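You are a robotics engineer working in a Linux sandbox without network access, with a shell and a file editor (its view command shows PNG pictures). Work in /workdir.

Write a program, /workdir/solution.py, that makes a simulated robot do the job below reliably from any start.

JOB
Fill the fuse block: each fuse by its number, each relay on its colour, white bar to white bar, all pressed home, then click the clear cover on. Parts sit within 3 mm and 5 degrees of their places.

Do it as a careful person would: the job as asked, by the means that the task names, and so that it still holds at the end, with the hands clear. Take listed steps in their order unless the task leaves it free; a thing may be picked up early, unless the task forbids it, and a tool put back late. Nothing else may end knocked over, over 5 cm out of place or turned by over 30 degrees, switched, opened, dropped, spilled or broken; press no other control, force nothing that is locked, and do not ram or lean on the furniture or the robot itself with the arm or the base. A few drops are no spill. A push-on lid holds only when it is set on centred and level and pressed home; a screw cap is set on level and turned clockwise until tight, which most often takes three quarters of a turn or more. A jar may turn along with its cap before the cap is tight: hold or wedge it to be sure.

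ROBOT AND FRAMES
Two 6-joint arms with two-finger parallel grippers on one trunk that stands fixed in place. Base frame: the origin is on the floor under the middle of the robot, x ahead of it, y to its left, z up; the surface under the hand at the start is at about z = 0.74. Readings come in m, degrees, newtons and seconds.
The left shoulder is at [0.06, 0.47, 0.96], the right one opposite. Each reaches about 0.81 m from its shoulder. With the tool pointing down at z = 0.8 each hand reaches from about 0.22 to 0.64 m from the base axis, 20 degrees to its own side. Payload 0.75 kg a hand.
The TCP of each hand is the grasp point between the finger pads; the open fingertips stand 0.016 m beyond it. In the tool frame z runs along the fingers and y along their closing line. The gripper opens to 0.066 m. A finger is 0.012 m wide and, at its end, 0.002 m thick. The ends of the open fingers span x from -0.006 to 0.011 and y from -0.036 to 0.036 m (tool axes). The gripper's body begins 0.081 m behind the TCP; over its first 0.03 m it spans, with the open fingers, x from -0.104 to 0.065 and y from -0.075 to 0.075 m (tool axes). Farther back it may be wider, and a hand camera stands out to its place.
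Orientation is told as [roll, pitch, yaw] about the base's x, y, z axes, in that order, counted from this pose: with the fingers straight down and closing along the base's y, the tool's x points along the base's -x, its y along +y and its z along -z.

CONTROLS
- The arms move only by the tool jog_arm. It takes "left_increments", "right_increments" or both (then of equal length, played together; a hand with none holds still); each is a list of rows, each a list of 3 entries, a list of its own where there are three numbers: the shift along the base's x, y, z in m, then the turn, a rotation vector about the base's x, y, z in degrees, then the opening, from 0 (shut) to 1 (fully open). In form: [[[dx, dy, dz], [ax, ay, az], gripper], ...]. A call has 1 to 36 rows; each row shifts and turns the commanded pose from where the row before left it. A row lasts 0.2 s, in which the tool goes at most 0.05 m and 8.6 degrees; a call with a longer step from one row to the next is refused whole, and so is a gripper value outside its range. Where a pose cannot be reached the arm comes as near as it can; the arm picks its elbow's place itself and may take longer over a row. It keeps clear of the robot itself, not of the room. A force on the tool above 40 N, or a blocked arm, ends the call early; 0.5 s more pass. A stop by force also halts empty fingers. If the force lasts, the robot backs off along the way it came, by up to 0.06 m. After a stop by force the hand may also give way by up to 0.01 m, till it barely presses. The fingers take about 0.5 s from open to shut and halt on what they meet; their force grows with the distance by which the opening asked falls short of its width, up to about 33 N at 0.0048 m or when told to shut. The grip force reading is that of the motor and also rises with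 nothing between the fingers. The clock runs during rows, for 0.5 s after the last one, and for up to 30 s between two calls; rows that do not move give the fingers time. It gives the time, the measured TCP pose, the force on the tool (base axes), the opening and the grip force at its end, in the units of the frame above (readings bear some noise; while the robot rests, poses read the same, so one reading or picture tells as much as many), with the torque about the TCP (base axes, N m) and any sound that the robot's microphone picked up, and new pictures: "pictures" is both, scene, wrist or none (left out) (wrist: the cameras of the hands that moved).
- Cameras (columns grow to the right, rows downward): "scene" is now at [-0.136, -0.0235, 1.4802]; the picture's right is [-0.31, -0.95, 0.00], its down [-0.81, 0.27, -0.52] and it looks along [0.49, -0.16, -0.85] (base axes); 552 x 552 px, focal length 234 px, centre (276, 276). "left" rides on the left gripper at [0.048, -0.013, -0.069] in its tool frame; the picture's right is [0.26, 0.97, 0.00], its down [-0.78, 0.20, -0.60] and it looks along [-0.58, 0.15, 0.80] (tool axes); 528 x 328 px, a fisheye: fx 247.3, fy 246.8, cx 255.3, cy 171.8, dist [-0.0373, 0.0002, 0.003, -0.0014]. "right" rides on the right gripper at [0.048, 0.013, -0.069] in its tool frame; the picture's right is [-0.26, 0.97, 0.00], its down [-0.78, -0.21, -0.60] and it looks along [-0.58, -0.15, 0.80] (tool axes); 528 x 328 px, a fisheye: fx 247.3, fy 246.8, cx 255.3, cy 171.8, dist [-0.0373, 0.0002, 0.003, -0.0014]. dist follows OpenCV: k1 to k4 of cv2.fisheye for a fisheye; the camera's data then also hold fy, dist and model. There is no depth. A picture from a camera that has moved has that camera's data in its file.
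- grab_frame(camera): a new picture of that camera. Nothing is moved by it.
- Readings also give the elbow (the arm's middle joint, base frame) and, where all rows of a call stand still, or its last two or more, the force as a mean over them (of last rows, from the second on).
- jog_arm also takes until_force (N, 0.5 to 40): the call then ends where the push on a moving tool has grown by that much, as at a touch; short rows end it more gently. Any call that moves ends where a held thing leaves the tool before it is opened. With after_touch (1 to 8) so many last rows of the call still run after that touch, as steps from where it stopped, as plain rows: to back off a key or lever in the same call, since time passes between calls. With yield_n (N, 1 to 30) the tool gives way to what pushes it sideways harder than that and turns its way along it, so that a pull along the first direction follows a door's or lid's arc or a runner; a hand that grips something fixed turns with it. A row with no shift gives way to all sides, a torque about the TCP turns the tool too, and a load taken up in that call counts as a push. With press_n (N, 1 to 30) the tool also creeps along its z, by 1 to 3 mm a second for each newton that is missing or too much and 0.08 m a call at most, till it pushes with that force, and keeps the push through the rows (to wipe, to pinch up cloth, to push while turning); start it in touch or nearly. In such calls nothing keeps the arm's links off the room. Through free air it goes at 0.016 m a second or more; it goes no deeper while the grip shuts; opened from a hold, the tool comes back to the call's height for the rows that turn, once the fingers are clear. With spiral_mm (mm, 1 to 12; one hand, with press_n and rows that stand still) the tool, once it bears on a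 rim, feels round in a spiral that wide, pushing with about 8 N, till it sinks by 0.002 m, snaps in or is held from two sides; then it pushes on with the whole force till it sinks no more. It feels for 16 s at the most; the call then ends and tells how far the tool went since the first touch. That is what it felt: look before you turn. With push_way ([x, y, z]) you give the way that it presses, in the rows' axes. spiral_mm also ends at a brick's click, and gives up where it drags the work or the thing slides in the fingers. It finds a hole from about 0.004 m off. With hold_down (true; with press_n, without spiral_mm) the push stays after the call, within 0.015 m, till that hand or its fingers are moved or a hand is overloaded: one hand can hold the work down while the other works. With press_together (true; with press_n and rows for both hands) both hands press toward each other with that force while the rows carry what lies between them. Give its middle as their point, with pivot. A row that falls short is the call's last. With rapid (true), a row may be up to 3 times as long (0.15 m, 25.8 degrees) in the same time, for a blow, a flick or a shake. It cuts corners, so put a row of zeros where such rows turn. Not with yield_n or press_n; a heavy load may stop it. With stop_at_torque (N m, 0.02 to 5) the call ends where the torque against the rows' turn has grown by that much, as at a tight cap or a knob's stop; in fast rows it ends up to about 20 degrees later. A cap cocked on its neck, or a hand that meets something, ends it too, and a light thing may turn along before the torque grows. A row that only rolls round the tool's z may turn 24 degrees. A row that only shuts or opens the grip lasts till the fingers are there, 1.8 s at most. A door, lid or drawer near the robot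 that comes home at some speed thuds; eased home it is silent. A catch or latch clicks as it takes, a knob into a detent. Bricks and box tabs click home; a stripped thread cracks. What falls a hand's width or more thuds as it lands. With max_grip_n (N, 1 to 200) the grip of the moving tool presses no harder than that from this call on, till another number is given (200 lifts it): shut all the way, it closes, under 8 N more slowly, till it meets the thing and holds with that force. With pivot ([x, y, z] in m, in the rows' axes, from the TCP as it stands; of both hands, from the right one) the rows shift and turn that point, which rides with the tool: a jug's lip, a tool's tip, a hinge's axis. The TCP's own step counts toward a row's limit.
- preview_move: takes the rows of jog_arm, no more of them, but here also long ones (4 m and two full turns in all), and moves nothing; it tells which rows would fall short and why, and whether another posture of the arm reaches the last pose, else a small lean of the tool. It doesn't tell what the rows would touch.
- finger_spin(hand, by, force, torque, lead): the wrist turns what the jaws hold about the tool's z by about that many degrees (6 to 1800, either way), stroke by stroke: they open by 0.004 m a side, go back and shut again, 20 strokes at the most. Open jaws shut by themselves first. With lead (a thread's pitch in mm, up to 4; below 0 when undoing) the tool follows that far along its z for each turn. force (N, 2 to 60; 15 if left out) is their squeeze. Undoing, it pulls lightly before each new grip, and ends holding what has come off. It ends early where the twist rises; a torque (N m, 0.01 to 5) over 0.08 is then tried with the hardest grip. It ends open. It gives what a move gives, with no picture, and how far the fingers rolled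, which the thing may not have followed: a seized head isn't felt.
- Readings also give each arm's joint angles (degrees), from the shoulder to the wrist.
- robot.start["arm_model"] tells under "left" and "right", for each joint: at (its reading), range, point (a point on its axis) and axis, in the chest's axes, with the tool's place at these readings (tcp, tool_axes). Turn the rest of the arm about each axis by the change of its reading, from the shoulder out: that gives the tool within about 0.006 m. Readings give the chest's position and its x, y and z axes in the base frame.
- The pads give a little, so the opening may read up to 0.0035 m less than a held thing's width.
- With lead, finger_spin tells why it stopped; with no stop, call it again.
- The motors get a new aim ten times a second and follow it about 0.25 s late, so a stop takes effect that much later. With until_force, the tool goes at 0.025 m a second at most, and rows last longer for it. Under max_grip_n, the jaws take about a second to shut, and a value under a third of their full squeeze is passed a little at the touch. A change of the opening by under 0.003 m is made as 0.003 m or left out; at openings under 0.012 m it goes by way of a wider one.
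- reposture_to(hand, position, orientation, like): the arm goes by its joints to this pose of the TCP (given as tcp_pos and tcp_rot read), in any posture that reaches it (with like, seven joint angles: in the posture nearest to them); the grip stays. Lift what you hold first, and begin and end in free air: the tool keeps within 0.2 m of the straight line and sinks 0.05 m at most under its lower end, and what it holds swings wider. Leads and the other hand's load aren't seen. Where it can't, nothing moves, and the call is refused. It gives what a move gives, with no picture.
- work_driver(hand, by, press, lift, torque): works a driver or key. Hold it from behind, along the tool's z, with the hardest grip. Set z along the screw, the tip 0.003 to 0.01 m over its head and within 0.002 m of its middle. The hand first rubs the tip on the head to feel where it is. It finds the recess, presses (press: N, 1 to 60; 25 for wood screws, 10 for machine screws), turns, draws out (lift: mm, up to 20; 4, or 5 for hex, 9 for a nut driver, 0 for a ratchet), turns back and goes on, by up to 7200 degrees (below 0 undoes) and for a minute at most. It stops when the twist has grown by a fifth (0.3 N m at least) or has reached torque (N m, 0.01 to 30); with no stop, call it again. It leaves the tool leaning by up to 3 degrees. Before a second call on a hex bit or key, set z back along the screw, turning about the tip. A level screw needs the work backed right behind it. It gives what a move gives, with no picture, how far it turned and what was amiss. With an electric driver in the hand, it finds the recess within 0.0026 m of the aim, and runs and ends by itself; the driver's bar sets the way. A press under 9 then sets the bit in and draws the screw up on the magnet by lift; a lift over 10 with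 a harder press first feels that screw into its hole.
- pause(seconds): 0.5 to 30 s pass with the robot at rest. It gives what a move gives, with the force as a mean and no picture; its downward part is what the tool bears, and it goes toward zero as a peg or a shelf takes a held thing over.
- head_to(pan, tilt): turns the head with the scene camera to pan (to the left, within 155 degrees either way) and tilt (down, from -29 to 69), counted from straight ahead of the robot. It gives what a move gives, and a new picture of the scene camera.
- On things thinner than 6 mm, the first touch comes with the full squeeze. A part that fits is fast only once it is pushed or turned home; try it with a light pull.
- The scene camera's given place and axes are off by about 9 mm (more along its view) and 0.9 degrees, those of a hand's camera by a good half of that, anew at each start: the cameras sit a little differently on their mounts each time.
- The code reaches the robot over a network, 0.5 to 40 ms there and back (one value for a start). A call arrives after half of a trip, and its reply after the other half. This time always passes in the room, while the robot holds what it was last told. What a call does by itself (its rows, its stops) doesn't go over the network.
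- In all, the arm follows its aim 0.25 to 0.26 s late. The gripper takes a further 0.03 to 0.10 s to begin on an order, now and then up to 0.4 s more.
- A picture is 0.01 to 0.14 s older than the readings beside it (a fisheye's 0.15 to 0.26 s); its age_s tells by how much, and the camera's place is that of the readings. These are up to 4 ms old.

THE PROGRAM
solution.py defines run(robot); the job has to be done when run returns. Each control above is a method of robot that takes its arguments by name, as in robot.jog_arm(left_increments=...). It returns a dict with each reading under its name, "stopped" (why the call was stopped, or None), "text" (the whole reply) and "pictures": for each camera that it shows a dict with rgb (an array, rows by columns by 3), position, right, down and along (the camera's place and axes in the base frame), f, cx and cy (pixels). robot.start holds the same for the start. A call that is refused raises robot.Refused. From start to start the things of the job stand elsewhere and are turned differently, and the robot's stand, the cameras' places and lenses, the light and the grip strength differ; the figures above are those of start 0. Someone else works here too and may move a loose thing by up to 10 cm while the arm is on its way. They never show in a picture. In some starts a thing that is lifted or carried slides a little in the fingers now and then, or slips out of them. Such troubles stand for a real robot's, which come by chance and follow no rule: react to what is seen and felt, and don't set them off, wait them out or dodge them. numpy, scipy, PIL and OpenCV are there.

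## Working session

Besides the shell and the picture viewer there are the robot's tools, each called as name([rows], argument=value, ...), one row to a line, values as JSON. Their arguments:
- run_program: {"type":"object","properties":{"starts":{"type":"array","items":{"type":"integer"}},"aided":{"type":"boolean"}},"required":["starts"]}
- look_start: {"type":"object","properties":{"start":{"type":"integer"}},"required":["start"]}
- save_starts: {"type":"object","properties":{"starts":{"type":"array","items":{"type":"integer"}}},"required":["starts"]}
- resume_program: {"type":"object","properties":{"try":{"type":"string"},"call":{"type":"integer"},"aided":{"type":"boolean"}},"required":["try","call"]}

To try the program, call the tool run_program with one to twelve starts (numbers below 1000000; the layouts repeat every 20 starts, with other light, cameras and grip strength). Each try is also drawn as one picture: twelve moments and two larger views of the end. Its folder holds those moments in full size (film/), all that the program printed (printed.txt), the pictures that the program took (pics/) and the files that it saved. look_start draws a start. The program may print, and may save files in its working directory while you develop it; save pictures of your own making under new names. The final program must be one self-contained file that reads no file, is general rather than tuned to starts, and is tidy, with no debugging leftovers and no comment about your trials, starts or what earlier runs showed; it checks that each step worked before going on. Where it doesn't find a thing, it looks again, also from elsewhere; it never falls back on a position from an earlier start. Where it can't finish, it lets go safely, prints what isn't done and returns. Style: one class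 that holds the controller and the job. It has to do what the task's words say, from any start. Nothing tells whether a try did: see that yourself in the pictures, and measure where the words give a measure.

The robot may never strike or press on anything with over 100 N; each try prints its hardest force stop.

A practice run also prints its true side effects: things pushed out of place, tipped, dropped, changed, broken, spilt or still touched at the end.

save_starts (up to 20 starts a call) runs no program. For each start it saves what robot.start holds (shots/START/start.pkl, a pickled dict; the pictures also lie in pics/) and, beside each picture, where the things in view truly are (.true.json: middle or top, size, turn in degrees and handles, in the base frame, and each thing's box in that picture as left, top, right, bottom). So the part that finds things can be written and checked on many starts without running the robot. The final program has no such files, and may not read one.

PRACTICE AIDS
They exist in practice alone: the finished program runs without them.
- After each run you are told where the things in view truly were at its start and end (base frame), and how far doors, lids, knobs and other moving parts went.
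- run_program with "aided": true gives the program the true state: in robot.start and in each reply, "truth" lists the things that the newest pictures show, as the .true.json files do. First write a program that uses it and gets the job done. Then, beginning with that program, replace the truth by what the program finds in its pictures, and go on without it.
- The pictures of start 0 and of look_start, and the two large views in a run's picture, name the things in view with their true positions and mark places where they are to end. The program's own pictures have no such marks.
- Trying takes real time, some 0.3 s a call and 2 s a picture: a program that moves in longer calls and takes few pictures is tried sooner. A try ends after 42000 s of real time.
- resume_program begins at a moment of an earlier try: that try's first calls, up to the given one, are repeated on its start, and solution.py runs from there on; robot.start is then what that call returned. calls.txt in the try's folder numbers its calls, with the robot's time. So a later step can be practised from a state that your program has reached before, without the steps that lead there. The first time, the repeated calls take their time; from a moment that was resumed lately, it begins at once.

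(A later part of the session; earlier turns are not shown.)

```bash
cd /workdir && cat src/1_geometry.py src/2_things.py
```

```text
"""Fills the fuse block with its fuses and relays and clicks the cover on.

The hand cameras first calibrate both arms against the work board and the block. Upright parts are taken from above by
the right hand. Lying parts are taken by the left hand and handed over, after being laid down anew where need be.
The right hand feels each part into its socket, presses it home and looks whether it sits.

Poses are 4 x 4 matrices in metres. A part's frame has its origin in the middle of its body and z away from its pins.
"""
from types import SimpleNamespace as Record

import cv2
import numpy as np
from scipy import ndimage
from scipy.spatial.transform import Rotation

MM, DEG = 1e-3, np.pi / 180
X, Y, Z = np.eye(3)


# ---------------------------------------------------------------------------------------------------------- geometry

def pose(R=np.eye(3), p=(0, 0, 0)):
    T = np.eye(4)
    T[:3, :3], T[:3, 3] = R, p
    return T


def shift(p):
    return pose(p=p)


def spin(v):
    return cv2.Rodrigues(np.asarray(v, float))[0]


def rotvec(R):
    return Rotation.from_matrix(R).as_rotvec()


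def twist(v):
    return pose(spin(v[3:]), v[:3])


def untwist(T):
    return np.r_[T[:3, 3], rotvec(T[:3, :3])]


def inverse(T):
    return pose(T[:3, :3].T, -T[:3, :3].T @ T[:3, 3])


def carry(T, points):
    return np.asarray(points) @ T[:3, :3].T + T[:3, 3]


def adjoint(T):
    R = T[:3, :3]
    return np.block([[R, np.cross(T[:3, 3], R.T).T], [np.zeros((3, 3)), R]])


def length(v):
    return np.sqrt((v * v).sum(-1))


def unit(v):
    return v / (length(v)[..., None] + 1e-12)


def angle(a, b):
    return np.arccos(np.clip(a @ b, -1, 1))


def squared_up(R):
    u, _, v = np.linalg.svd(R)
    return u @ v


def lattice(*axes):
    return np.stack(np.meshgrid(*axes, indexing='ij'), -1)


def box(low, high, frame=np.eye(4)):
    """A box between two corners, given in millimetres in a frame."""
    low, high = np.array(low) * MM, np.array(high) * MM
    return Record(pose=frame @ shift((low + high) / 2), half=np.abs(high - low) / 2)


def moved(T, boxes):
    return [Record(pose=T @ b.pose, half=b.half) for b in boxes]


def gap(points, boxes):
    """The distance of each point from the nearest box, below zero inside one."""
    nearest = np.ones(points.shape[:-1])
    for b in boxes:
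        out = np.abs(carry(inverse(b.pose), points)) - b.half
        nearest = np.minimum(nearest, length(np.maximum(out, 0)) + np.minimum(out.max(-1), 0))
    return nearest


def behind(points, eye, half):
    """Whether a box about the origin stands between each point and the eye."""
    a, b = (-half - points) / (eye - points + 1e-12), (half - points) / (eye - points + 1e-12)
    return np.maximum(np.minimum(a, b).max(-1), 0) < np.minimum(np.maximum(a, b).min(-1), 1)


def hidden(points, eye, boxes):
    out = np.zeros(points.shape[:-1], bool)
    for b in boxes:
        T = inverse(b.pose)
        out |= behind(carry(T, points), carry(T, eye), b.half - 1.5 * MM)
    return out


def edge_set(rows):
    """Points on edges, each with its direction, the normals of its two faces and the step of colour across it."""
    return Record(**dict(zip(('at', 'along', 'first', 'second', 'step'), map(np.array, zip(*rows)))))


def wire(b, spacing, step=(0, 0, 0)):
    """Rows for edge_set along the twelve edges of a box that is square to its frame."""
    rows = []
    for along, first, second in ((X, Y, Z), (Y, Z, X), (Z, X, Y)):
        count = max(2, round(2 * b.half @ along / spacing))
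        rows += [(b.pose[:3, 3] + b.half * (i * first + j * second + t * along), along, i * first, j * second, step)
                 for i in (-1, 1) for j in (-1, 1) for t in (np.arange(count) + .5) / count * 1.8 - .9]
    return rows


def border(x, y, width, height, spacing, step, sides=(X, -X, Y, -Y)):
    """Rows for edge_set round a flat rectangle, given in millimetres."""
    rows, half = [], np.array([width, height, 0]) / 2
    for out in sides:
        along = np.cross(Z, out)
        count = max(1, int(2 * half @ np.abs(along) / spacing))
        rows += [(([x, y, 0] + half * (out + t * along)) * MM, along, out, out, step)
                 for t in (np.arange(count) + .5) / count * 2 - 1]
    return rows


# ---------------------------------------------------------------------------------------------------------- the robot

SIDE = {'right': 1, 'left': -1}
OTHER = {'right': 'left', 'left': 'right'}
JOINT_POINTS = np.array([[0, 0, 0], [0, 0, 0], [.0595, 0, .3], [.0595, 0, .5], [.0595, 0, .6], [.0595, 0, .7]])
JOINT_RANGE = np.array([[-175, -104, 2, -175, -105, -175], [175, 70, 178, 175, 126, 175]]) * DEG
JOINT_STIFFNESS = np.array([240, 240, 240, 100, 100, 100])  # N m a radian
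OPEN = .066
TIP = np.array([3.6, 0, 15.7]) * MM  # the middle between the fingertips, in the tool frame
DOWN = np.diag([-1., 1, -1])  # the tool's axes at roll, pitch and yaw zero
BASE_PLATE = box((-300, -700, 600), (168, 700, 820))


def shoulder(hand):
    return np.array([.0603, -.47 * SIDE[hand], .96])


def chain(hand, q):
    """The tool's pose at joint angles q, and the six joints' screws."""
    T, screws = shift(shoulder(hand)), []
    for axis, point, turn in zip((SIDE[hand] * Z, Y, Y, SIDE[hand] * Z, Y, SIDE[hand] * Z), JOINT_POINTS, q):
        (a, b, c), (x, y, z), R = T[:3, :3] @ axis, carry(T, point), spin(axis * turn)
        screws.append((y * c - z * b, z * a - x * c, x * b - y * a, a, b, c))
        T = T @ pose(R, point - R @ point)
    return T @ shift([.0595, 0, .7998]), np.array(screws).T


def forward(hand, q):
    return chain(hand, q)[0]


def joints(hand, T, margin=0.):
    """The joint angles, elbow up, that put the tool at T; None where that leaves less than the margin."""
    wrist = T[:3, 3] - .1998 * T[:3, 2] - shoulder(hand)
    span, upper, fore, side = length(wrist), np.hypot(.0595, .3), .3, SIDE[hand]
    if not .1 < span < upper + fore - .001 - .15 * margin:
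        return None
    yaw, slope = np.arctan2(wrist[1], wrist[0]), np.arctan2(length(wrist[:2]), wrist[2])
    first = slope - np.arccos((upper ** 2 + span ** 2 - fore ** 2) / (2 * upper * span)) - np.arctan2(.0595, .3)
    second = slope + np.arccos((fore ** 2 + span ** 2 - upper ** 2) / (2 * fore * span))
    M = (spin(Z * yaw) @ spin(Y * second)).T @ T[:3, :3]
    q = np.array([side * yaw, first, second - first, side * np.arctan2(M[1, 2], M[0, 2]), angle(M[2], Z),
                  side * np.arctan2(M[2, 1], -M[2, 0])])
    return q if np.all(q > JOINT_RANGE[0] + margin) and np.all(q < JOINT_RANGE[1] - margin) else None


def camera_mount(hand):
    s = SIDE[hand]
    axes = [[-.2565 * s, .9666, 0], [-.776, -.206 * s, -.597], [-.5765, -.153 * s, .8027]]
    return pose(squared_up(np.array(axes).T), [.0477, .0128 * s, -.069])


def finger_points(width, depths, across=2):
    """Points on both fingers at some depths from their tips (mm), in the tool frame."""
    return np.array([[[x, side * (width / 2 / MM + y), 15.7 - d] for d in depths for y in (.103 * d, 1.9 + .446 * d)
                      for x in np.linspace(-1.33 - .365 * d, 8.6 + .196 * d, across)] for side in (-1, 1)]) * MM


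GRIPPER_BODY = np.vstack([lattice(*(np.linspace(a, b, 4) for a, b in zip(low, high))).reshape(-1, 3) * MM
                          for low, high in (((-35, -75, -111), (30, 75, -81)), ((35, -35, -100), (68, 35, -64)),
                                            ((-104, -40, -150), (-35, 40, -102)))])


def hand_points(width):
    fingers = finger_points(width, (0, 4, 8, 13, 18, 24, 32, 42, 55, 70), 3)
    return np.vstack([*fingers, GRIPPER_BODY])


def gripping(approach, closing, tip):
    """The tool pose with its fingertips at a point."""
    R = np.c_[np.cross(closing, approach), closing, approach]
    return pose(R, tip - R @ TIP)


# --------------------------------------------------------------------------------------------------------- the things

# The board's frame lies in the middle of its top, x along it away from the racks, y toward the relay rack.
BOARD_LEVEL, BLOCK_HEIGHT, COVER_HEIGHT = .752, .034, .048
TABLE = box((-900, -125, -60), (360, 600, -12))
BOARD = box((-344.2, -98.9, -20), (344.2, 98.9, 0))
RACKS = [box((-328.1, -70.7, -5), (-141.3, -26, 13.5)), box((-333.4, 24.1, -5), (-132.8, 68.2, 13.5))]
BEYOND = box((-900, 150, -20), (400, 600, 105))  # the cluttered bench behind the board, best kept out of
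RACK_PLACES = {'fuse': [(-156.5 - 31 * i, -48.4) for i in range(6)], 'relay': [(-158 - 50 * i, 46) for i in range(4)]}
BLUE_ON_WOOD = np.array([-.75, .1, .65])
BOARD_EDGES = edge_set(border(0, 0, *BOARD.half[:2] * 2 / MM, 6, BLUE_ON_WOOD)
                       + wire(box((-328.1, -70.7, 0), (-141.3, -26, 13.5)), 5 * MM, -BLUE_ON_WOOD)
                       + wire(box((-333.4, 24.1, 0), (-132.8, 68.2, 13.5)), 5 * MM, -BLUE_ON_WOOD))

# The block's frame lies in the middle of its top, x along the rows, y from the fuses toward the relays.
BLOCK = [box((-110, -68, -34), (110, 54, -27)), box((-95, -47, -34), (95, 47, -12)), box((-90, -42, -34), (90, 42, 0))]
SOCKETS = [('fuse', -75 + 30 * i, -19) for i in range(6)] + [('relay', 45 * i - 67.5, 22.7) for i in range(4)]
MARKS = {'fuse': {'green': (60, 150, 70), 'yellow': (225, 190, 50), 'red': (205, 65, 60), 'blue': (65, 105, 195),
                  'orange': (235, 135, 65)},
         'relay': {'blue': (65, 105, 195), 'grey': (190, 185, 178), 'green': (60, 150, 70), 'brown': (165, 100, 62)}}
BLOCK_GREY, SLOT_BLACK, BAR_WHITE = (105, 103, 100), (25, 23, 22), (235, 235, 220)

# The cover's frame lies in the middle of its roof.
COVER = [box((-93.5, -45.5, -48), (93.5, 45.5, 0)), box((-30, -7, 0), (30, 7, 16))]
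COVER_SEAT = .034  # the roof's height over the block's top
COVER_EDGES = edge_set(wire(COVER[0], 6 * MM) + wire(COVER[1], 4 * MM))

PAINT = {'green': [(46, 118, 44), (56, 116, 64)], 'blue': [(42, 80, 138), (60, 82, 124)], 'yellow': [(205, 162, 34)],
         'red': [(205, 52, 34)], 'orange': [(205, 107, 32)], 'grey': [(212, 196, 172)], 'brown': [(156, 95, 56)],
         'brass': [(118, 79, 30)]}
GROUND = [(150, 106, 61)] * 7 + [(110, 72, 38)] + [(100, 113, 115)] * 4 + [(92, 88, 80)] * 2 + [(60, 52, 42)]


def part_shape(size, pins, pin_width, pin_length):
    """A part's body and its flat pins, each at (x, y) and wide along an axis; in millimetres."""
    half, rows = np.array(size) / 2, []
    for x, y, wide in pins:
        root, side = np.array([x, y, -half[2]]), wide * pin_width / 2
        rows += [((root + s * side - t * pin_length * Z) * MM, Z, s * wide, s * wide, 0)
                 for s in (-1, 1) for t in (.3, .55, .8)]
        rows += [((root + s * side - pin_length * Z) * MM, wide, -Z, -Z, 0) for s in (-.6, .6)]
    body, pin_edges = box(-half, half), edge_set(rows)
    spread = np.abs(pin_edges.at).max(0) / MM + [.5, .5, 0]
    return Record(half=body.half, pins=pins, pin_width=pin_width, pin_length=pin_length * MM, pin_edges=pin_edges,
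                  boxes=[body, box(-spread, [*spread[:2], -half[2]])], outline=edge_set(wire(body, 7 * MM)),
                  edges=edge_set(wire(body, 4.5 * MM)), points=np.vstack([CORNERS * body.half, pin_edges.at]))


SHAPE = {'fuse': part_shape((8.4, 29, 21.4), [(0, 8.12, Y), (0, -8.12, Y)], 8, 12.7),
         'relay': part_shape((27.8, 27.8, 25), [(0, 8.33, X), (8.6, 0, Y), (-8.6, 0, Y), (0, -7.89, Y)], 6.3, 12)}


def socket_marks(kind, x, y):
    """The coloured stripes or frame round a socket, as rectangles with the sides that show."""
    if kind == 'fuse':
        return [(x + s * 5.8, y, 2.36, 30.2, (X, -X, Y, -Y)) for s in (-1, 1)]
    return [(x + s * 17, y, 5.3, 29, (X, -X, -Y)) for s in (-1, 1)] + [(x, y + 17.1, 28.7, 4.9, (-Y,))]


def block_pattern(colours):
    """The rectangles on the block's top with their colours; marks whose colour is None are left out."""
    out = []
    for (kind, x, y), colour in zip(SOCKETS, colours):
        for dx, dy, wide in SHAPE[kind].pins:
            size = 2.3 + np.abs(wide[:2]) * (SHAPE[kind].pin_width - .6)
            out.append((x + dx, y + dy, *size, (X, -X, Y, -Y), SLOT_BLACK))
        if kind == 'relay':
            out.append((x, y - 16.7, 23.6, 5, (X, -X, Y, -Y), BAR_WHITE))
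        if colour is not None:
            out += [(*mark, colour) for mark in socket_marks(kind, x, y)]
    return out


def block_edges(colours):
    return edge_set([row for *place, sides, colour in block_pattern(colours)
                     for row in border(*place, 3.5, np.log(np.add(colour, 15) / np.add(BLOCK_GREY, 15)), sides)])
```

```bash
cd /workdir && cat src/6_job.py src/7_end.py
```

```text
    def inspect(self, part):
        """Finds a part anew in close views from several sides of its last known place."""
        centre, back, views = part.pose[:3, 3], inverse(self.place['board']), []
        hand = min(SIDE, key=lambda h: length(shoulder(h) - centre))
        (x, y, _), home = carry(back, centre) / MM, back[:3, :3] @ (shoulder(hand) - centre)
        for sides in ((-100, 0, 100), (160, 50, -50)):
            views += self.sweep({hand: [(x, y, np.arctan2(home[1], home[0]) / DEG + side, 28, 165) for side in sides]})
            self.find_parts(views, [part], centre)
            if part.pose is not None and part.lead > .1 and length(part.pose[:3, 3] - centre) < .04:
                return
        if part.pose is None:
            part.decoys.append(centre)
            raise RuntimeError(f'the {part.name} is not where it was')

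    def follow_block(self, view):
        """Corrects the block's place from a view of it."""
        self.loosen('block', .7, .1, .5)
        if self.calibrate([view], ['block'], (6, 4, 3, 2, 2))['block'] < .3:
            self.surveyed = False
            raise RuntimeError('the fuse block is not where it was')

    # ------------------------------------------------------------------------------------------------------- planning

    def obstacles(self, part, centre):
        """What a hand may meet near a point; the fingertips may come right down to the board and the table."""
        return [b for b in moved(shift(-2 * MM * Z), self.floor()) + self.solids(part) if gap(centre, [b]) < .13]

    def strain(self, hand, T, width, obstacles):
        """How awkward a tool pose near things is; infinite where the hand does not fit or reach."""
        if any(joints(hand, at, 4 * DEG) is None for at in (T, T @ shift(-HOVER * Z), shift(HOVER * Z) @ T)):
            return np.inf
        points = carry(T, hand_points(width))
        room, body = gap(points, obstacles), len(GRIPPER_BODY)
        room = min(room[:-body].min(), room[-body:].min() - 5 * MM, gap(points, [BASE_PLATE]).min() - 11 * MM)
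        if room < 1.2 * MM:
            return np.inf
        return (max(0, 3 - room / MM) + (joints(hand, T, 12 * DEG) is None) + angle(-T[:3, 2], Z) / DEG / 25
                + max(0, -gap(points, moved(self.place['board'], [BEYOND])).min()) / .012)

    def grasps(self, part, hand, at, choices):
        """Those of some grasps that a hand can take on a part at a pose, with their openings and costs."""
        found, obstacles = [], self.obstacles(part, at[:3, 3])
        for grasp in choices:
            if -at[2, :3] @ grasp.tool[:3, 2] > np.cos(MOST_LEAN) and not (grasp.roll and at[2, 2] > .98):
                T = at @ grasp.tool
                again = sum(h == hand and length(untwist(inverse(T) @ F) * [50, 50, 50, 1, 1, 1]) < .5
                            for h, F in part.failed)
                for spare, cost in ((.013, 0),) if grasp.roll else ((.009, 0), (.005, 2)):
                    cost += grasp.cost + 4 * again + self.strain(hand, T, grasp.size + spare, obstacles)
                    if cost < np.inf:
                        found.append(Record(**{**vars(grasp), 'cost': cost}, hand=hand, opening=grasp.size + spare))
        return found

    def resting_places(self, part):
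        """Free, flat places where the part could lie on its x face, best first."""
        board, shape, found = self.place['board'], SHAPE[part.kind], []
        ground, others = [TABLE, BOARD] + RACKS, moved(inverse(board), self.solids(part)[len(RACKS):])
        spots = lattice(range(-490, -100, 15), (-48, -24, -1, 24, 48), [0]).reshape(-1, 1, 3) * MM
        for yaw in range(0, 360, 30):
            R = spin(Z * yaw * DEG) @ spin(Y * 90 * DEG)
            body = CORNERS * shape.half
            under = spots + np.vstack([body, shape.pin_edges.at, body + CORNERS * 5 * MM, body + CORNERS * .018]) @ R.T
            level = np.max([np.where((np.abs(under - b.pose[:3, 3]) < b.half)[..., :2].all(-1),
                                     b.pose[2, 3] + b.half[2], -1) for b in ground], 0)
            under[..., 2] = level[:, :1] + shape.half[0]
            for spot, heights, room in zip(spots[:, 0], level, gap(under[:, :-8], others).min(1)):
                flat = np.ptp(heights[:8]) < MM and heights[:-8].max() < heights[0] + MM
                if flat and room > .008 and (heights[0] < .01 or spot[1] < 0):
                    cost = 2 * (np.ptp(heights) > MM) + max(0, .035 - room) / .008 + length((spot + .41 * X) * [4, 16, 0])
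                    found.append(Record(pose=board @ pose(R, spot + (heights[0] + shape.half[0]) * Z), cost=cost))
        return sorted(found, key=lambda place: place.cost)

    def plan_laying(self, part, hand, hold, places):
        """The cost, the tool's pose and the part's pose at rest, for laying it where the left hand can take it."""
        best, shape = (np.inf, None, None), SHAPE[part.kind]
        opening = np.ptp(carry(hold, shape.points)[:, 1]) + .009
        for turn, fall in topples(part.kind, hold):
            lean = angle((hold @ turn)[:3, 0], Z) - fall
            for place in places:
                if place.cost + (fall / 8 + lean / 25) / DEG + .3 >= best[0]:
                    break
                flat = place.pose @ inverse(turn)
                T = flat @ inverse(hold)
                T = pose(spin(unit(np.cross(T[:3, 2], -Z)) * fall), flat[:3, 3]) @ shift(-flat[:3, 3]) @ T
                if joints(hand, T, 4 * DEG) is None:
                    continue
                lowest = min(carry(T @ hold, shape.points)[:, 2].min(),
                             carry(T, finger_points(opening, [0]))[..., 2].min() + MM)
                T = shift(Z * (flat[2, 3] - shape.half[0] - lowest + .5 * MM)) @ T
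                cost = place.cost + fall / 8 / DEG + self.strain(hand, T, opening, self.obstacles(part, flat[:3, 3]))
                if cost < best[0] and any(g.cost < 6 for g in self.grasps(part, 'left', place.pose,
                                                                          DIRECT_GRASPS[part.kind, 'left'])):
                    best = cost, T, flat
        return best

    def plan(self, part):
        """The best grasp on a part: one that leads on to its socket, or else one from which it can be laid down anew."""
        options = [g for hand in SIDE for g in self.grasps(part, hand, part.pose, DIRECT_GRASPS[part.kind, hand])]
        if min((g.cost for g in options), default=np.inf) > 8:
            places = self.resting_places(part)
            for hand in SIDE:
                ways = []
                for grasp in self.grasps(part, hand, part.pose, [g for g in GRASPS[part.kind] if g.serves != hand]):
                    hold = between_pads(inverse(grasp.tool), SHAPE[part.kind].points)
                    ways += [(grasp.cost + fall / 8 / DEG, hold, grasp) for _, fall in topples(part.kind, hold)]
                for least, hold, grasp in sorted(ways, key=lambda way: way[0])[:16]:
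                    if all(least + 5.5 < g.cost for g in options):
                        cost = grasp.cost + 5 + self.plan_laying(part, hand, hold, places)[0]
                        options.append(Record(**{**vars(grasp), 'cost': cost}))
        return min((g for g in options if g.cost < np.inf), key=lambda g: g.cost + 2 * (g.hand == 'left'), default=None)

    # ------------------------------------------------------------------------------------------------------- handling

    def take(self, hand, T, size, bite):
        """Brings the open fingers from a little way back to a pose and shuts them on a thing of some size."""
        opening, near = OPEN * self.grip[hand], T @ shift(-(bite + 4 * MM) * Z)
        self.glide(hand, T @ shift(-HOVER * Z))
        self.glide(hand, near)
        self.settle(hand, near)
        self.glide(hand, T, step=2.5 * MM, until_force=11)
        trouble = 'the fingers met something on their way'
        if (inverse(T) @ self.tool(hand))[2, 3] > -3.5 * MM:
            self.fingers(hand, 0)
            if self.grips(hand, size):
                return
            trouble = 'the fingers did not shut on the right thing'
            self.fingers(hand, opening)
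        self.glide(hand, T @ shift(-HOVER * Z))
        raise RuntimeError(trouble)

    def grips(self, hand, size):
        return -3.7 * MM < self.width(hand) - size < 1.5 * MM

    def note_hold(self, hand, part, size, direct):
        shape = SHAPE[part.kind]
        self.held[hand] = Record(part=part, size=size, direct=direct, points=shape.points, boxes=shape.boxes,
                                 hold=between_pads(inverse(self.tool(hand)) @ part.pose, shape.points))

    def check_hold(self, hand):
        """Looks how the part lies between the fingers now; gives the view."""
        held, view = self.held[hand], self.look(hand)
        if not self.grips(hand, held.size):
            self.held[hand] = None
            self.surveyed = False
            raise RuntimeError(f'the {held.part.name} has slipped from the {hand} hand')
        tool = view.eye @ inverse(self.mount[hand])
        T, score = refit([view], held.part, tool @ held.hold, tool[:3, 1], (1.2, .3, .3, 3), [])
        if score > .4:
            held.hold = inverse(tool) @ T
        return view

    def pick(self, part, grasp):
        hand, T = grasp.hand, part.pose @ grasp.tool
        self.park(OTHER[hand])
        self.grip[hand] = grasp.opening / OPEN
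        part.failed.append((hand, T))
        self.travel(hand, T @ shift([-.012, 0, -HOVER - .005]))
        seen, score = refit([self.look(hand)], part, part.pose, Z, (2, .3, .5, 3), self.solids(part))
        if score < .45:
            raise RuntimeError(f'the {part.name} is not where it was')
        part.pose = seen
        self.take(hand, seen @ grasp.tool, grasp.size, grasp.bite)
        self.note_hold(hand, part, grasp.size, grasp.serves == hand)
        off = inverse(self.socket(part)) @ seen
        if self.held[hand].direct and length(off[:2, 3]) < 3 * MM and off[2, 3] < 8 * MM and off[2, 2] > .98:
            return self.press_home(hand, self.seat(self.held[hand]), again=True)
        self.glide(hand, shift(HOVER * Z) @ self.tool(hand), step=6 * MM)
        part.pose = None
        self.check_hold(hand)
        part.failed.pop()

    def release(self, hand):
        """Opens the fingers a little and draws them back."""
        self.fingers(hand, self.held[hand].size + .008)
        self.held[hand] = None
        self.glide(hand, self.tool(hand) @ shift(-HOVER * Z), step=6 * MM)

    def lay(self, hand):
        """Lays the part in a hand flat at a place where the left hand can take it from the side."""
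        held, part = self.held[hand], self.held[hand].part
        self.park(OTHER[hand])
        places = self.resting_places(part)
        for look in (True, False):
            _, T, flat = self.plan_laying(part, hand, held.hold, places)
            if T is None:
                raise RuntimeError(f'there is no place to lay the {part.name} down')
            self.travel(hand, shift(.035 * Z) @ T)
            if look:
                before = held.hold
                self.check_hold(hand)
                if length(untwist(inverse(before) @ held.hold) * [1, 1, 1, .025, .025, .025]) < 2 * MM:
                    break
        self.glide(hand, shift(8 * MM * Z) @ T)
        self.settle(hand, shift(8 * MM * Z) @ T, 2 * MM)
        self.glide(hand, T, step=2 * MM, until_force=9)
        part.pose = flat
        self.release(hand)

    def hand_over(self):
        """The right hand takes the part from the top while the left holds it from the side."""
        held, part = self.held['left'], self.held['left'].part
        half = SHAPE[part.kind].half
        self.park('right')
        turn = max((pose(spin(Z * a * DEG)) for a in range(0, 360, 90)), key=lambda t: (held.hold @ t)[2, 0])
        meeting = MEETING @ inverse(turn)
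        self.travel('left', meeting @ inverse(held.hold))
        self.check_hold('left')
        part.pose = self.tool('left') @ held.hold
        grasp, size = turn @ gripping(-Z, -X, np.zeros(3)), 2 * half @ np.abs(turn[:3, 0])
        self.grip['right'] = (size + .013) / OPEN
        try:
            self.travel('right', part.pose @ grasp @ shift(-2 * HOVER * Z))
            views = []
            for aside in (-.045, -.008):
                self.glide('right', part.pose @ grasp @ shift([aside, 0, -HOVER]))
                views.append(self.look('right'))
            part.pose, score = refit(views, part, part.pose, meeting[:3, :3] @ turn[:3, 1], (3, 3, .7, 3), [])
            if score < .35:
                raise RuntimeError(f'the right hand does not see the {part.name}')
            self.take('right', part.pose @ grasp, size, half[2])
            self.note_hold('right', part, size, True)
            self.fingers('left', held.size + .016)
            self.held['left'] = None
        finally:
            part.pose = None
            self.glide('right', self.tool('right') @ shift(-1.5 * HOVER * Z))
        self.park('left')
        self.check_hold('right')

    def bear(self, hand, home, force, circle=0):
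        """Presses straight down over a pose, through the joints' give, and circles with the wrist by some millimetres.

        Gives the tool's height over that pose, and whether something clicked.
        """
        T = shift(Z * (self.tool(hand)[2, 3] - home[2, 3])) @ home
        q = self.solve(hand, T)
        screws, way = chain(hand, q)[1], (self.solve(hand, shift(-.01 * Z) @ T) - q) / (.1 * DEG)
        q = q - self.offset[hand] - force * (screws[:3] + np.cross(screws[3:].T, T[:3, 3]).T)[2] / JOINT_STIFFNESS
        turns = np.arange(1, 33) / 32 if circle else []
        swings = [circle * MM / .22 * (.2 + .8 * t) * np.array([0, 0, 0, np.cos(25.1 * t), np.sin(25.1 * t), 0]) for t in turns]
        self.send(hand, [self.lead(hand, q + swing, way) for swing in [0, *swings, 0]], still=1)
        heard = ' '.join(line for line in self.reply['text'].split('\n') if 'heard' in line)
        return self.tool(hand)[2, 3] - home[2, 3], 'snap' in heard or 'click' in heard

    def feel_in(self, hand, home, depth):
        """Sets the held thing on the rim of its place, some depth above home, and feels round till it sinks in."""
        T = shift(Z * (depth + 3 * MM)) @ home
        self.glide(hand, T)
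        self.settle(hand, T, .7 * MM)
        self.glide(hand, shift(Z * (depth - MM)) @ home, step=1.5 * MM)
        for circle in (0, 3.5, 5, 6.5):
            for force, radius in ((6, circle), (11, 0)):
                height, clicked = self.bear(hand, home, force, radius)
                if clicked or height < depth - 4.5 * MM:
                    return True, clicked
        self.glide(hand, shift(Z * (depth + .04)) @ home)
        return False, False

    def press_home(self, hand, home, clicked=False, again=False):
        """Presses ever harder till the held thing clicks, then lets it go."""
        part = self.held[hand].part
        for force in (14, 18, 23, 28, 34, 42, 50):
            if not clicked:
                height, clicked = self.bear(hand, home, force)
                if height < -3.5 * MM or again and force > 30 and height < 1.5 * MM:
                    break
        self.bear(hand, home, 20)
        height = self.bear(hand, home, 0)[0]
        if part:
            part.pose = self.tool(hand) @ self.held[hand].hold
            part.seated = clicked or again and height < 1.5 * MM
        self.release(hand)
        return clicked

    def seat(self, held):
        """The tool's pose with the held thing at home; all but a relay go in either way round."""
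        home = self.socket(held.part) if held.part else self.place['block'] @ shift(COVER_SEAT * Z)
        turns = (0,) if held.part and held.part.kind == 'relay' else (0, 180)
        poses = [home @ pose(spin(Z * turn * DEG)) @ inverse(held.hold) for turn in turns]
        return min(poses, key=lambda T: abs(self.solve('right', T)[5]))

    def find_bar(self, hand):
        """Turns the frame of the relay in a hand to where its white bar is seen."""
        held, view = self.held[hand], self.check_hold(hand)
        ways = [held.hold @ pose(spin(Z * turn * DEG)) for turn in range(0, 360, 90)]
        T = view.eye @ inverse(self.mount[hand]) @ ways
        self.bars = bars = bar_score([view], T[:, :3, :3], T[:, :3, 3])
        held.hold = ways[bars.argmax()]

    def insert(self):
        """Feels the part in the right hand into its socket and presses it home."""
        hand, held = 'right', self.held['right']
        part, pins = held.part, SHAPE[held.part.kind].pin_length
        self.park('left')
        if part.kind == 'relay':
            self.find_bar(hand)
        self.travel(hand, shift(Z * (pins + .04)) @ self.seat(held))
        self.follow_block(self.check_hold(hand))
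        self.glide(hand, shift(Z * (pins + .01)) @ self.seat(held))
        self.follow_block(self.check_hold(hand))
        entered, clicked = self.feel_in(hand, self.seat(held), pins)
        if not entered:
            raise RuntimeError(f'the {part.name} did not find its socket')
        if not self.press_home(hand, self.seat(held), clicked):
            part.failed.append((None, part.pose))
            raise RuntimeError(f'the {part.name} did not click home')

    def check_seats(self):
        """Looks whether every part sits level and right down in its socket."""
        views = self.sweep({'right': BLOCK_LOOKS}, carry(inverse(self.place['board']), self.place['block'][:3, 3]))
        self.loosen('block', 1, .1, 1)
        if self.calibrate(views, ['block'], (6, 4, 3, 2, 2))['block'] < .3:
            self.surveyed = False
            raise RuntimeError('the fuse block is not where it was')
        for part in self.parts:
            T, score = refit(views, part, self.socket(part), Z, (1, 3, 2, 2), self.solids(part)[len(RACKS):])
            off = untwist(inverse(self.socket(part)) @ T)
            if score < .4 or length(off[:3]) > 2.2 * MM or length(off[3:]) > 4 * DEG:
                part.seated, part.pose = len(part.failed) > 2 and score > .4, T
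                part.failed.append((None, T))
        self.checked = all(part.seated for part in self.parts)

    def fit_cover(self, views, T, axis, spreads, reaches):
        R, p, score = fit(views, T[None, :3, :3], T[None, :3, 3], stiffness(axis @ T[None, :3, :3], *spreads), reaches,
                          by_edges(COVER_EDGES, None, self.solids()))
        return pose(R[0], p[0]), score[0]

    def close_cover(self):
        """Takes the cover by its handle and clicks it onto the block."""
        hand, board = 'right', self.place['board']
        about = np.array([.24, 0, COVER_HEIGHT])
        views = self.sweep({hand: COVER_LOOKS}, about)
        cover, score = self.fit_cover(views, scan_cover(views, board @ shift(about), .24), Z, (4, .3, .2, 3),
                                      (6, 5, 4, 3, 2, 2))
        if score < .3:
            raise RuntimeError('the cover is not found')
        grasps = [gripping(-Z, side * Y, 3 * MM * Z) for side in (-1, 1)]
        grasp, size = min(grasps, key=lambda g: abs(self.solve(hand, cover @ g)[5])), 2 * COVER[1].half[1]
        self.grip[hand] = (size + .02) / OPEN
        self.travel(hand, cover @ grasp @ shift([-.012, 0, -HOVER]))
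        cover, score = self.fit_cover([self.look(hand)], cover, Z, (1.5, .2, .1, 1), (5, 4, 3, 2, 2))
        self.take(hand, cover @ grasp, size, .013)
        held = self.held[hand] = Record(part=None, size=size, boxes=COVER, points=carry(COVER[0].pose, CORNERS * COVER[0].half))
        held.hold = between_pads(inverse(self.tool(hand)) @ cover, held.points)
        self.travel(hand, shift(.05 * Z) @ self.seat(held))
        view = self.look(hand)
        tool = view.eye @ inverse(self.mount[hand])
        self.fit_cover([view], tool @ held.hold, tool[:3, 1], (1.5, .3, .5, 2), (8, 6, 4, 3, 2))
        entered, clicked = self.feel_in(hand, self.seat(held), .014)
        if not entered:
            raise RuntimeError('the cover did not go over the block')
        self.covered = self.press_home(hand, self.seat(held), clicked)
        views = self.sweep({hand: COVER_LOOKS[:2]}, carry(inverse(board), self.place['block'][:3, 3]))
        self.fit_cover(views, self.place['block'] @ shift(COVER_SEAT * Z), Z, (1, 2, 1, 1), (5, 4, 3, 2, 2))
        self.park(hand)

    # --------------------------------------------------------------------------------------------------------- the job

    def step(self):
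        """Does what comes next."""
        hand = next((hand for hand in SIDE if self.held[hand]), None)
        left = sorted((part for part in self.parts if not part.seated), key=lambda part: len(part.failed) // 2)
        known = [part for part in left if part.pose is not None]
        if not self.surveyed:
            self.survey()
        elif hand and not self.held[hand].direct:
            self.lay(hand)
        elif hand == 'left':
            self.hand_over()
        elif hand == 'right':
            self.insert()
        elif known:
            part = known[0]
            if part.failed or part.pose[2, 2] < .999:
                self.inspect(part)
            grasp = self.plan(part)
            if grasp is None:
                part.failed.append((None, part.pose))
                raise RuntimeError(f'the {part.name} cannot be grasped as it lies')
            self.pick(part, grasp)
        elif left:
            self.surveyed = False
            raise RuntimeError('not found: ' + ', '.join(part.name for part in left))
        elif not self.checked:
            self.check_seats()
        else:
            self.close_cover()

    def recover(self):
        """Lifts both hands clear and makes their aims known again."""
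        for hand in SIDE:
            rise = self.lift_to_safety(hand, self.tool(hand))[2, 3] - self.tool(hand)[2, 3]
            if rise > 0:
                self.send(hand, [shift(Z * (rise + .005)) @ self.aim[hand]])
            self.reposture(hand, self.told(hand))

    def run(self):
        for hand in SIDE:
            self.reposture(hand, PARKED[hand])
        setbacks = 0
        while not self.covered and setbacks < 6:
            try:
                self.step()
            except (RuntimeError, self.robot.Refused) as trouble:
                print('Setback:', trouble)
                setbacks += 1
                self.recover()


def run(robot):
    FuseBlockJob(robot).run()
```

```bash
cd /workdir && cat src/5_control.py
```

```text
# ------------------------------------------------------------------------------------------------------------- the job

SAFE_LEVEL = .835  # nothing on or near the board reaches this high
HOVER = .05  # how far before a grasp the hand stops to look
PARKED = {'left': pose(spin(Z * -30 * DEG) @ DOWN, (.29, .36, .97)),
          'right': pose(spin(Z * 15 * DEG) @ DOWN, (.31, -.40, .97))}
# A part is handed over with its top turned up and toward the right arm, and its x toward the left hand's fingertips.
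ACROSS = unit(np.array([.12, 1, 0]))
MEETING = pose(np.c_[-unit(Z + ACROSS), np.cross(ACROSS, Z), unit(Z - ACROSS)], (.33, 0, .87))
ARM_SPREAD = np.r_[np.array([1, 1.5, 1.5, 2, 2.5, 2.5]) * DEG, [4 * MM] * 3, [.6 * DEG] * 3]
VIEW_SPREAD = np.diag(np.r_[[.35 * MM] * 3, [.12 * DEG] * 3] ** 2)

# Looks as (x, y on the board in mm, side of the camera round the board's z, slant, distance), in degrees and mm.
SURVEY = {'right': [(0, 0, -90, 20, 230), (-20, 10, -10, 35, 190), (0, 10, 70, 20, 210), (170, 0, -130, 25, 240),
                    (-160, -20, -90, 25, 210), (-150, 90, -30, 35, 210), (-130, 110, 50, 25, 210)],
          'left': [(-170, 0, -90, 20, 230), (-200, 80, -150, 35, 210), (-270, -30, 150, 25, 210),
                   (-290, 60, -90, 25, 220), (-340, 70, 170, 35, 210), (-390, -30, -60, 15, 220),
                   (-400, 70, -100, 30, 220), (-390, 10, 70, 30, 210)]}
BLOCK_LOOKS = [(0, 0, -90, 25, 200), (-30, 0, 0, 40, 180), (0, 10, 80, 30, 200), (30, 0, -160, 35, 180)]
COVER_LOOKS = [(0, 0, side, 25, 250) for side in (-90, -170, 10, 80)]
WIDE_SURVEY = {'right': [(x, y, side, 25, 240) for x in (-200, -70, 70, 220) for y, side in ((-60, 0), (170, -80))],
               'left': [(x, y, side, 25, 240) for x in (-560, -470, -340, -220) for y, side in ((-50, 180), (150, -90))]}


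class FuseBlockJob:
    """Drives the two arms and does the job. A step that fails raises RuntimeError with the reason."""

    def __init__(self, robot):
        self.robot, self.reply = robot, robot.start
        self.aim = {hand: self.told(hand) for hand in SIDE}
        self.grip = {hand: 1. for hand in SIDE}
        self.bias = {hand: np.zeros(6) for hand in SIDE}  # learnt part of the gap between the joints' aims and angles
        self.offset = {hand: np.zeros(6) for hand in SIDE}  # true joint angles less their readings
        self.mount = {hand: camera_mount(hand) for hand in SIDE}
        self.place = {'board': None, 'block': None}
        self.doubt = np.diag(np.r_[ARM_SPREAD, ARM_SPREAD, np.ones(12)] ** 2)  # of offsets, mounts and places
        self.edges = {'board': BOARD_EDGES, 'block': block_edges([None] * len(SOCKETS))}
        self.parts = []
        self.held = {hand: None for hand in SIDE}
        self.surveyed = self.checked = self.covered = False

    # ------------------------------------------------------------------------------------------------------- the arms

    def told(self, hand):
        turn = Rotation.from_euler('xyz', self.reply[hand + '_tcp_rot'], degrees=True).as_matrix()
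        return pose(turn @ DOWN, self.reply[hand + '_tcp_pos'])

    def solve(self, hand, T):
        """The joint angles for a pose, or for the nearest one toward the shoulder."""
        inward = unit((shoulder(hand) - T[:3, 3] + .2 * T[:3, 2]))
        for back in np.arange(0, .05, .001):
            q = joints(hand, shift(inward * back) @ T, 0 if back else -.005)
            if q is not None:
                return q
        raise RuntimeError(f'the {hand} arm does not reach there')

    def angles(self, hand):
        return self.solve(hand, self.told(hand))

    def tool(self, hand):
        return forward(hand, self.angles(hand) + self.offset[hand])

    def force(self, hand):
        return np.array(self.reply[hand + '_contact_force'])

    def width(self, hand):
        return self.reply[hand + '_grip_width']

    def reposture(self, hand, T):
        """Goes to a pose in free air, which also makes the arm's aim known."""
        turn = Rotation.from_matrix(T[:3, :3] @ DOWN).as_euler('xyz', degrees=True)
        self.reply = self.robot.reposture_to(hand=hand, position=T[:3, 3].tolist(), orientation=turn.tolist())
        self.aim[hand] = self.told(hand) if self.reply['stopped'] else T

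    def send(self, hand, aims, still=0, **options):
        """Plays the rows that lead through some aims; gives the reason of a stop, or None."""
        rows = []
        for T in aims:
            step, turn = T[:3, 3] - self.aim[hand][:3, 3], rotvec(T[:3, :3] @ self.aim[hand][:3, :3].T) / DEG
            count = int(max(length(step) / .049, length(turn) / 8.5)) + 1
            rows += [[(step / count).tolist(), (turn / count).tolist(), self.grip[hand]]] * count
            self.aim[hand] = T
        rows += [[[0, 0, 0], [0, 0, 0], self.grip[hand]]] * still
        for k in range(0, len(rows), 36):
            self.reply = self.robot.jog_arm(**{hand + '_increments': rows[k:k + 36]}, **options)
            if self.reply['stopped']:
                self.aim[hand] = self.told(hand)
                return self.reply['stopped']
        return None

    def lead(self, hand, q, way):
        """The aim that brings the joints to q against gravity and their friction, when they move this way."""
        T, screws = chain(hand, q)
        lever = (screws[:3] + np.cross(screws[3:].T, T[:3, 3] - .1 * T[:3, 2]).T)[2]
        sag = np.array([.05, 2.55 * lever[1], 1.85 * lever[2], 0, .05, 0])
        friction = np.array([.27, 1.65 * abs(lever[1]), .55, .19, .19, .25])
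        return forward(hand, q + self.bias[hand] + (sag + friction * np.clip(way, -1, 1)) * DEG)

    def through(self, hand, poses, **options):
        """Sends the tool through true poses."""
        path = [self.angles(hand)] + [self.solve(hand, T) - self.offset[hand] for T in poses]
        return self.send(hand, [self.lead(hand, q, (q - path[max(k - 5, 0)]) / (.1 * DEG))
                                for k, q in enumerate(path) if k], **options)

    def glide(self, hand, T, step=.01, **options):
        """Moves the tool along a straight line."""
        start = self.tool(hand)
        way, turn = T[:3, 3] - start[:3, 3], rotvec(T[:3, :3] @ start[:3, :3].T)
        count = int(max(length(way) / step, length(turn) / (6 * DEG))) + 1
        return self.through(hand, [pose(spin(turn * t) @ start[:3, :3], start[:3, 3] + way * t)
                                   for t in np.arange(1, count + 1) / count], **options)

    def bulk(self, hand):
        """Points on the hand and on what it holds, in the tool frame."""
        held, points = self.held[hand], hand_points(OPEN * self.grip[hand])
        return np.vstack([points, carry(held.hold, held.points)]) if held else points

    def lift_to_safety(self, hand, T):
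        """The pose above T at which the hand and what it holds clear everything."""
        return shift(Z * max(0, SAFE_LEVEL - carry(T, self.bulk(hand))[:, 2].min())) @ T

    def travel(self, hand, T):
        """Moves the tool up, over everything and down to a pose."""
        self.bias[hand] *= .3
        start, end = self.lift_to_safety(hand, self.tool(hand)), self.lift_to_safety(hand, T)
        first, last = self.solve(hand, start), self.solve(hand, end)
        count = int(max(np.abs(last - first).max() / (7.5 * DEG), length(end[:3, 3] - start[:3, 3]) / .035)) + 1
        path = [start]
        for t in np.arange(1, count + 1) / count:
            over = forward(hand, first + (last - first) * t)
            over[2, 3] = start[2, 3] + (end[2, 3] - start[2, 3]) * t
            path.append(self.lift_to_safety(hand, over))
        if end[2, 3] > T[2, 3] + .005:
            path += [end] + [shift(Z * (end[2, 3] - T[2, 3]) * t) @ T for t in (.6, .25, 0)]
        stop = self.through(hand, path + [T])
        if stop or length(self.tool(hand)[:3, 3] - T[:3, 3]) > .025:
            raise RuntimeError(f'the {hand} arm did not get through: {stop}')

    def settle(self, hand, T, within=1 * MM, tries=5):
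        """Works the joints through their friction till the tool stands at a pose."""
        goal = self.solve(hand, T) - self.offset[hand]
        for _ in range(tries):
            off = untwist(inverse(T) @ self.tool(hand))
            if length(off[:3]) < within and length(off[3:]) < DEG:
                return
            wrong = goal - self.angles(hand)
            moving = np.abs(wrong) > np.array([.05, .05, .05, .15, .12, .25]) * DEG
            aim = np.where(moving, self.solve(hand, self.lead(hand, goal, np.sign(wrong))),
                           self.solve(hand, self.aim[hand]))
            stop = self.send(hand, [forward(hand, aim)])
            if stop:
                raise RuntimeError(f'the {hand} arm was stopped: {stop}')
            self.bias[hand] += moving * np.clip(.6 * (goal - self.angles(hand)), -.3 * DEG, .3 * DEG)

    def fingers(self, hand, width):
        self.grip[hand] = min(1., width / OPEN)
        self.send(hand, [], still=1)

    def park(self, hand):
        if length(self.tool(hand)[:3, 3] - PARKED[hand][:3, 3]) > .04:
            self.travel(hand, PARKED[hand])

    # --------------------------------------------------------------------------------------------------------- seeing

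    def look(self, hand):
        """A view from a hand's camera, taken at rest."""
        for _ in range(4):
            before = self.told(hand)
            self.send(hand, [], still=1, pictures='wrist')
            change = untwist(inverse(before) @ self.told(hand))
            if length(change[:3]) < 1.5 * MM and length(change[3:]) < .5 * DEG:
                break
        view = make_view(self.reply['pictures'][hand], hand, self.width(hand))
        view.q = self.angles(hand) if view.q is None else view.q
        self.update_eye(view)
        return view

    def update_eye(self, view):
        view.eye = forward(view.hand, view.q + self.offset[view.hand]) @ self.mount[view.hand]
        mask_fingers(view, self.mount[view.hand])

    def floor(self):
        return moved(self.place['board'], [TABLE, BOARD])

    def solids(self, without=None):
        """The boxes of all that stands on the table."""
        boxes = moved(self.place['board'], RACKS)
        if self.place['block'] is not None:
            boxes += moved(self.place['block'], BLOCK)
        for part in self.parts:
            if part is not without and part.seated:
                boxes += moved(self.socket(part), SHAPE[part.kind].boxes[:1])
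            elif part is not without and part.pose is not None:
                boxes += moved(part.pose, SHAPE[part.kind].boxes)
        return boxes

    def socket(self, part):
        _, x, y = SOCKETS[part.number]
        return self.place['block'] @ shift([x * MM, y * MM, SHAPE[part.kind].half[2] + .2 * MM])

    def viewpoint(self, hand, target, side, slant, distance):
        """The tool pose that shows a target above the fingertips from one side; None if the arm cannot go there."""
        R = spin(Z * (side - 180) * DEG) @ spin(Y * (28 - slant) * DEG) @ DOWN
        lens = self.mount[hand][:3, 3]
        T = pose(R, target - R @ (lens + unit(TIP - lens) * distance))
        points = carry(T, self.bulk(hand))
        free = points[:, 2].min() > .795 and gap(points, self.solids() + [BASE_PLATE]).min() > .018 \
            and gap(points, moved(self.place['board'], [BEYOND])).min() > 0
        return T if free and joints(hand, T, 6 * DEG) is not None else None

    def sweep(self, looks, about=np.zeros(3)):
        """Takes each of the looks, or the nearest that the arm can take, at places counted from a point on the board."""
        views, board = [], self.place['board']
        yaw = np.arctan2(board[1, 0], board[0, 0]) / DEG
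        changes = sorted(((turn, lean, back) for turn in range(-75, 76, 15) for lean in (-10, 0, 10, 20, 30)
                          for back in (0, 30, 60)), key=lambda c: abs(c[0]) / 15 + abs(c[1]) / 7 + c[2] / 25)
        for hand, rows in looks.items():
            self.park(OTHER[hand])
            self.grip[hand] = 0. if self.held[hand] else 1.
            for x, y, side, slant, distance in rows:
                target = carry(board, about + [x * MM, y * MM, .01])
                poses = (self.viewpoint(hand, target, yaw + side + turn, slant + lean, (distance + back) * MM)
                         for turn, lean, back in changes)
                T = next((T for T in poses if T is not None), None)
                if T is not None:
                    self.travel(hand, T)
                    views.append(self.look(hand))
        return views

    def loosen(self, name, sideways, upward, yaw):
        """Allows that the board or the block has moved by so many millimetres and degrees."""
        k = 24 + 6 * list(self.place).index(name)
        self.doubt[k:k + 6, k:k + 6] += np.diag(np.r_[np.array([sideways, sideways, upward]) * MM, 0, 0, yaw * DEG] ** 2)

    def guess(self, name, T, sideways, yaw):
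        """Starts the place of the board or the block anew."""
        k = 24 + 6 * list(self.place).index(name)
        self.place[name], self.doubt[k:k + 6], self.doubt[:, k:k + 6] = T, 0, 0
        self.doubt[k + 3, k + 3] = self.doubt[k + 4, k + 4] = (.05 * DEG) ** 2
        self.loosen(name, sideways, .2, yaw)

    def calibrate(self, views, names, reaches, keep=True):
        """Fits the arms' offsets, the cameras' mounts and the things' places to the edges in some views.

        Gives for each thing the share of its edges in sight that were found.
        """
        prior, total = np.linalg.inv(self.doubt), np.zeros(36)
        screens = [BASE_PLATE] + self.solids()[len(RACKS):]
        for reach in reaches:
            H, b, tally = prior.copy(), -prior @ total, {name: np.array([0, 30]) for name in names}
            for view, name in ((view, name) for view in views for name in names):
                back = inverse(self.place[name])
                if name == 'block' and length(carry(back, view.eye[:3, 3])) > .3:
                    continue
                holding = self.held[view.hand]
                boxes = moved(view.eye @ inverse(self.mount[view.hand]) @ holding.hold, holding.boxes) if holding else []
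                moves, offset, count = trace(view, self.place[name], self.edges[name], reach, screens + boxes,
                                             name == 'board')
                tally[name] += (np.abs(offset) < 1.2).sum(), count
                if len(offset) < 15:
                    continue
                weight = 1 / (1 + (offset / (.35 * reach)) ** 2) ** 2 / (.5 * reach) ** 2
                firm, from_camera = moves.T @ (moves * weight[:, None]), adjoint(back @ view.eye)
                soft = np.linalg.inv(np.eye(6) + firm @ from_camera @ VIEW_SPREAD @ from_camera.T)
                A, k, j = np.zeros((6, 36)), 12 * list(SIDE).index(view.hand), 24 + 6 * list(self.place).index(name)
                A[:, k:k + 6] = -adjoint(back) @ chain(view.hand, view.q + self.offset[view.hand])[1]
                A[:, k + 6:k + 12], A[:, j:j + 6] = -from_camera, np.eye(6)
                H, b = H + A.T @ soft @ firm @ A, b + A.T @ soft @ moves.T @ (weight * offset)
            step = np.linalg.solve(H, b)
            total += step
            for hand, change in zip(SIDE, step[:24].reshape(2, 12)):
                self.offset[hand], self.mount[hand] = self.offset[hand] + change[:6], self.mount[hand] @ twist(change[6:])
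            for name, change in zip(self.place, step[24:].reshape(2, 6)):
                if self.place[name] is not None:
                    self.place[name] = self.place[name] @ twist(change)
            for view in views:
                self.update_eye(view)
        if keep:
            self.doubt = np.linalg.inv(H)
        return {name: found / count for name, (found, count) in tally.items()}

    def survey(self):
        """Finds the board, the block and the parts, and calibrates the arms on the way."""
        for hand in SIDE:
            self.park(hand)
        scene = make_view(self.robot.head_to(pan=-15, tilt=55)['pictures']['scene'])
        before = inverse(self.place['board']) @ self.place['block'] if self.parts else None
        self.place['board'] = scan_board([scene], pose(spin(Z * -90 * DEG), (.35, -.15, BOARD_LEVEL)), range(-30, 31, 2))
        views = self.sweep(SURVEY)
        self.guess('board', scan_board(views, self.place['board'], range(-4, 5)), 20, 3)
        if self.calibrate(views, ['board'], (26, 22, 18, 14, 10, 7, 5, 4, 3), keep=False)['board'] < .3:
            raise RuntimeError('the work board is not found')
        above = self.place['board'] @ shift(Z * BLOCK_HEIGHT)
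        near = [view for view in views if view.hand == 'right' and length(view.eye[:3, 3] - above[:3, 3]) < .35]
        for T in ([] if before is None else [self.place['board'] @ before]) + [None]:
            self.guess('block', scan_block(near, above, .26) if T is None else T, 3, 2)
            if self.calibrate(views, ['board', 'block'], (5, 4, 3), keep=False)['block'] > .45:
                break
        if not self.parts:
            colours = read_colours(near, self.place['block'])
            self.edges['block'] = block_edges([MARKS[kind][colour] for (kind, _, _), colour in zip(SOCKETS, colours)])
            self.parts = [Record(number=k, kind=SOCKETS[k][0], colour=colour, name=f'{colour} {SOCKETS[k][0]}',
                                 pose=None, seated=False, decoys=[], failed=[])
                          for k, colour in enumerate(colours)]
        if self.calibrate(views, ['board', 'block'], (3, 2, 2))['block'] < .25:
            raise RuntimeError('the fuse block is not found')
        in_hand = [held.part for held in self.held.values() if held]
        self.find_parts(views, [p for p in self.parts[::-1] if not p.seated and not any(p is q for q in in_hand)])
        self.surveyed = True

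    def find_parts(self, views, missing, around=None):
        """Looks in some views for parts: all over the bench, or round one point."""
        grid = lattice(np.arange(-620, 340, 4), np.arange(-125, 250, 4), [-5, 4, 14, 24, 33]) * MM
        if around is not None:
            grid = lattice(*[np.arange(-132, 133, 4)] * 2, [-5, 4, 14, 24, 33, 44]) * MM
            grid += carry(inverse(self.place['board']), around) * [1, 1, 0]
        spots = painted_spots(views, carry(self.place['board'], grid), {part.colour for part in missing})
        for part in missing:
            part.pose = None
        for part in missing:
            solids, best, tried = self.solids(part), .55, 0
            for point in sorted(spots[part.colour], key=lambda p: around is not None and length(p - around) > .02):
                chosen = best_views(views, point, 6)
                if len(chosen) < 2 or gap(point, solids[len(RACKS):]) < 1 * MM:
                    continue
                T, score, lead = fit_part(chosen, part, point, self.place['board'], solids)
                score -= .3 * any(length(T[:3, 3] - p) < .015 for p in part.decoys)
                if score > best and gap(T[:3, 3], solids) > 2 * MM:
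                    best, part.pose, part.lead = score, T, lead
                tried += 1
                if tried == 8 or best > .8:
                    break
            part.score = best
```

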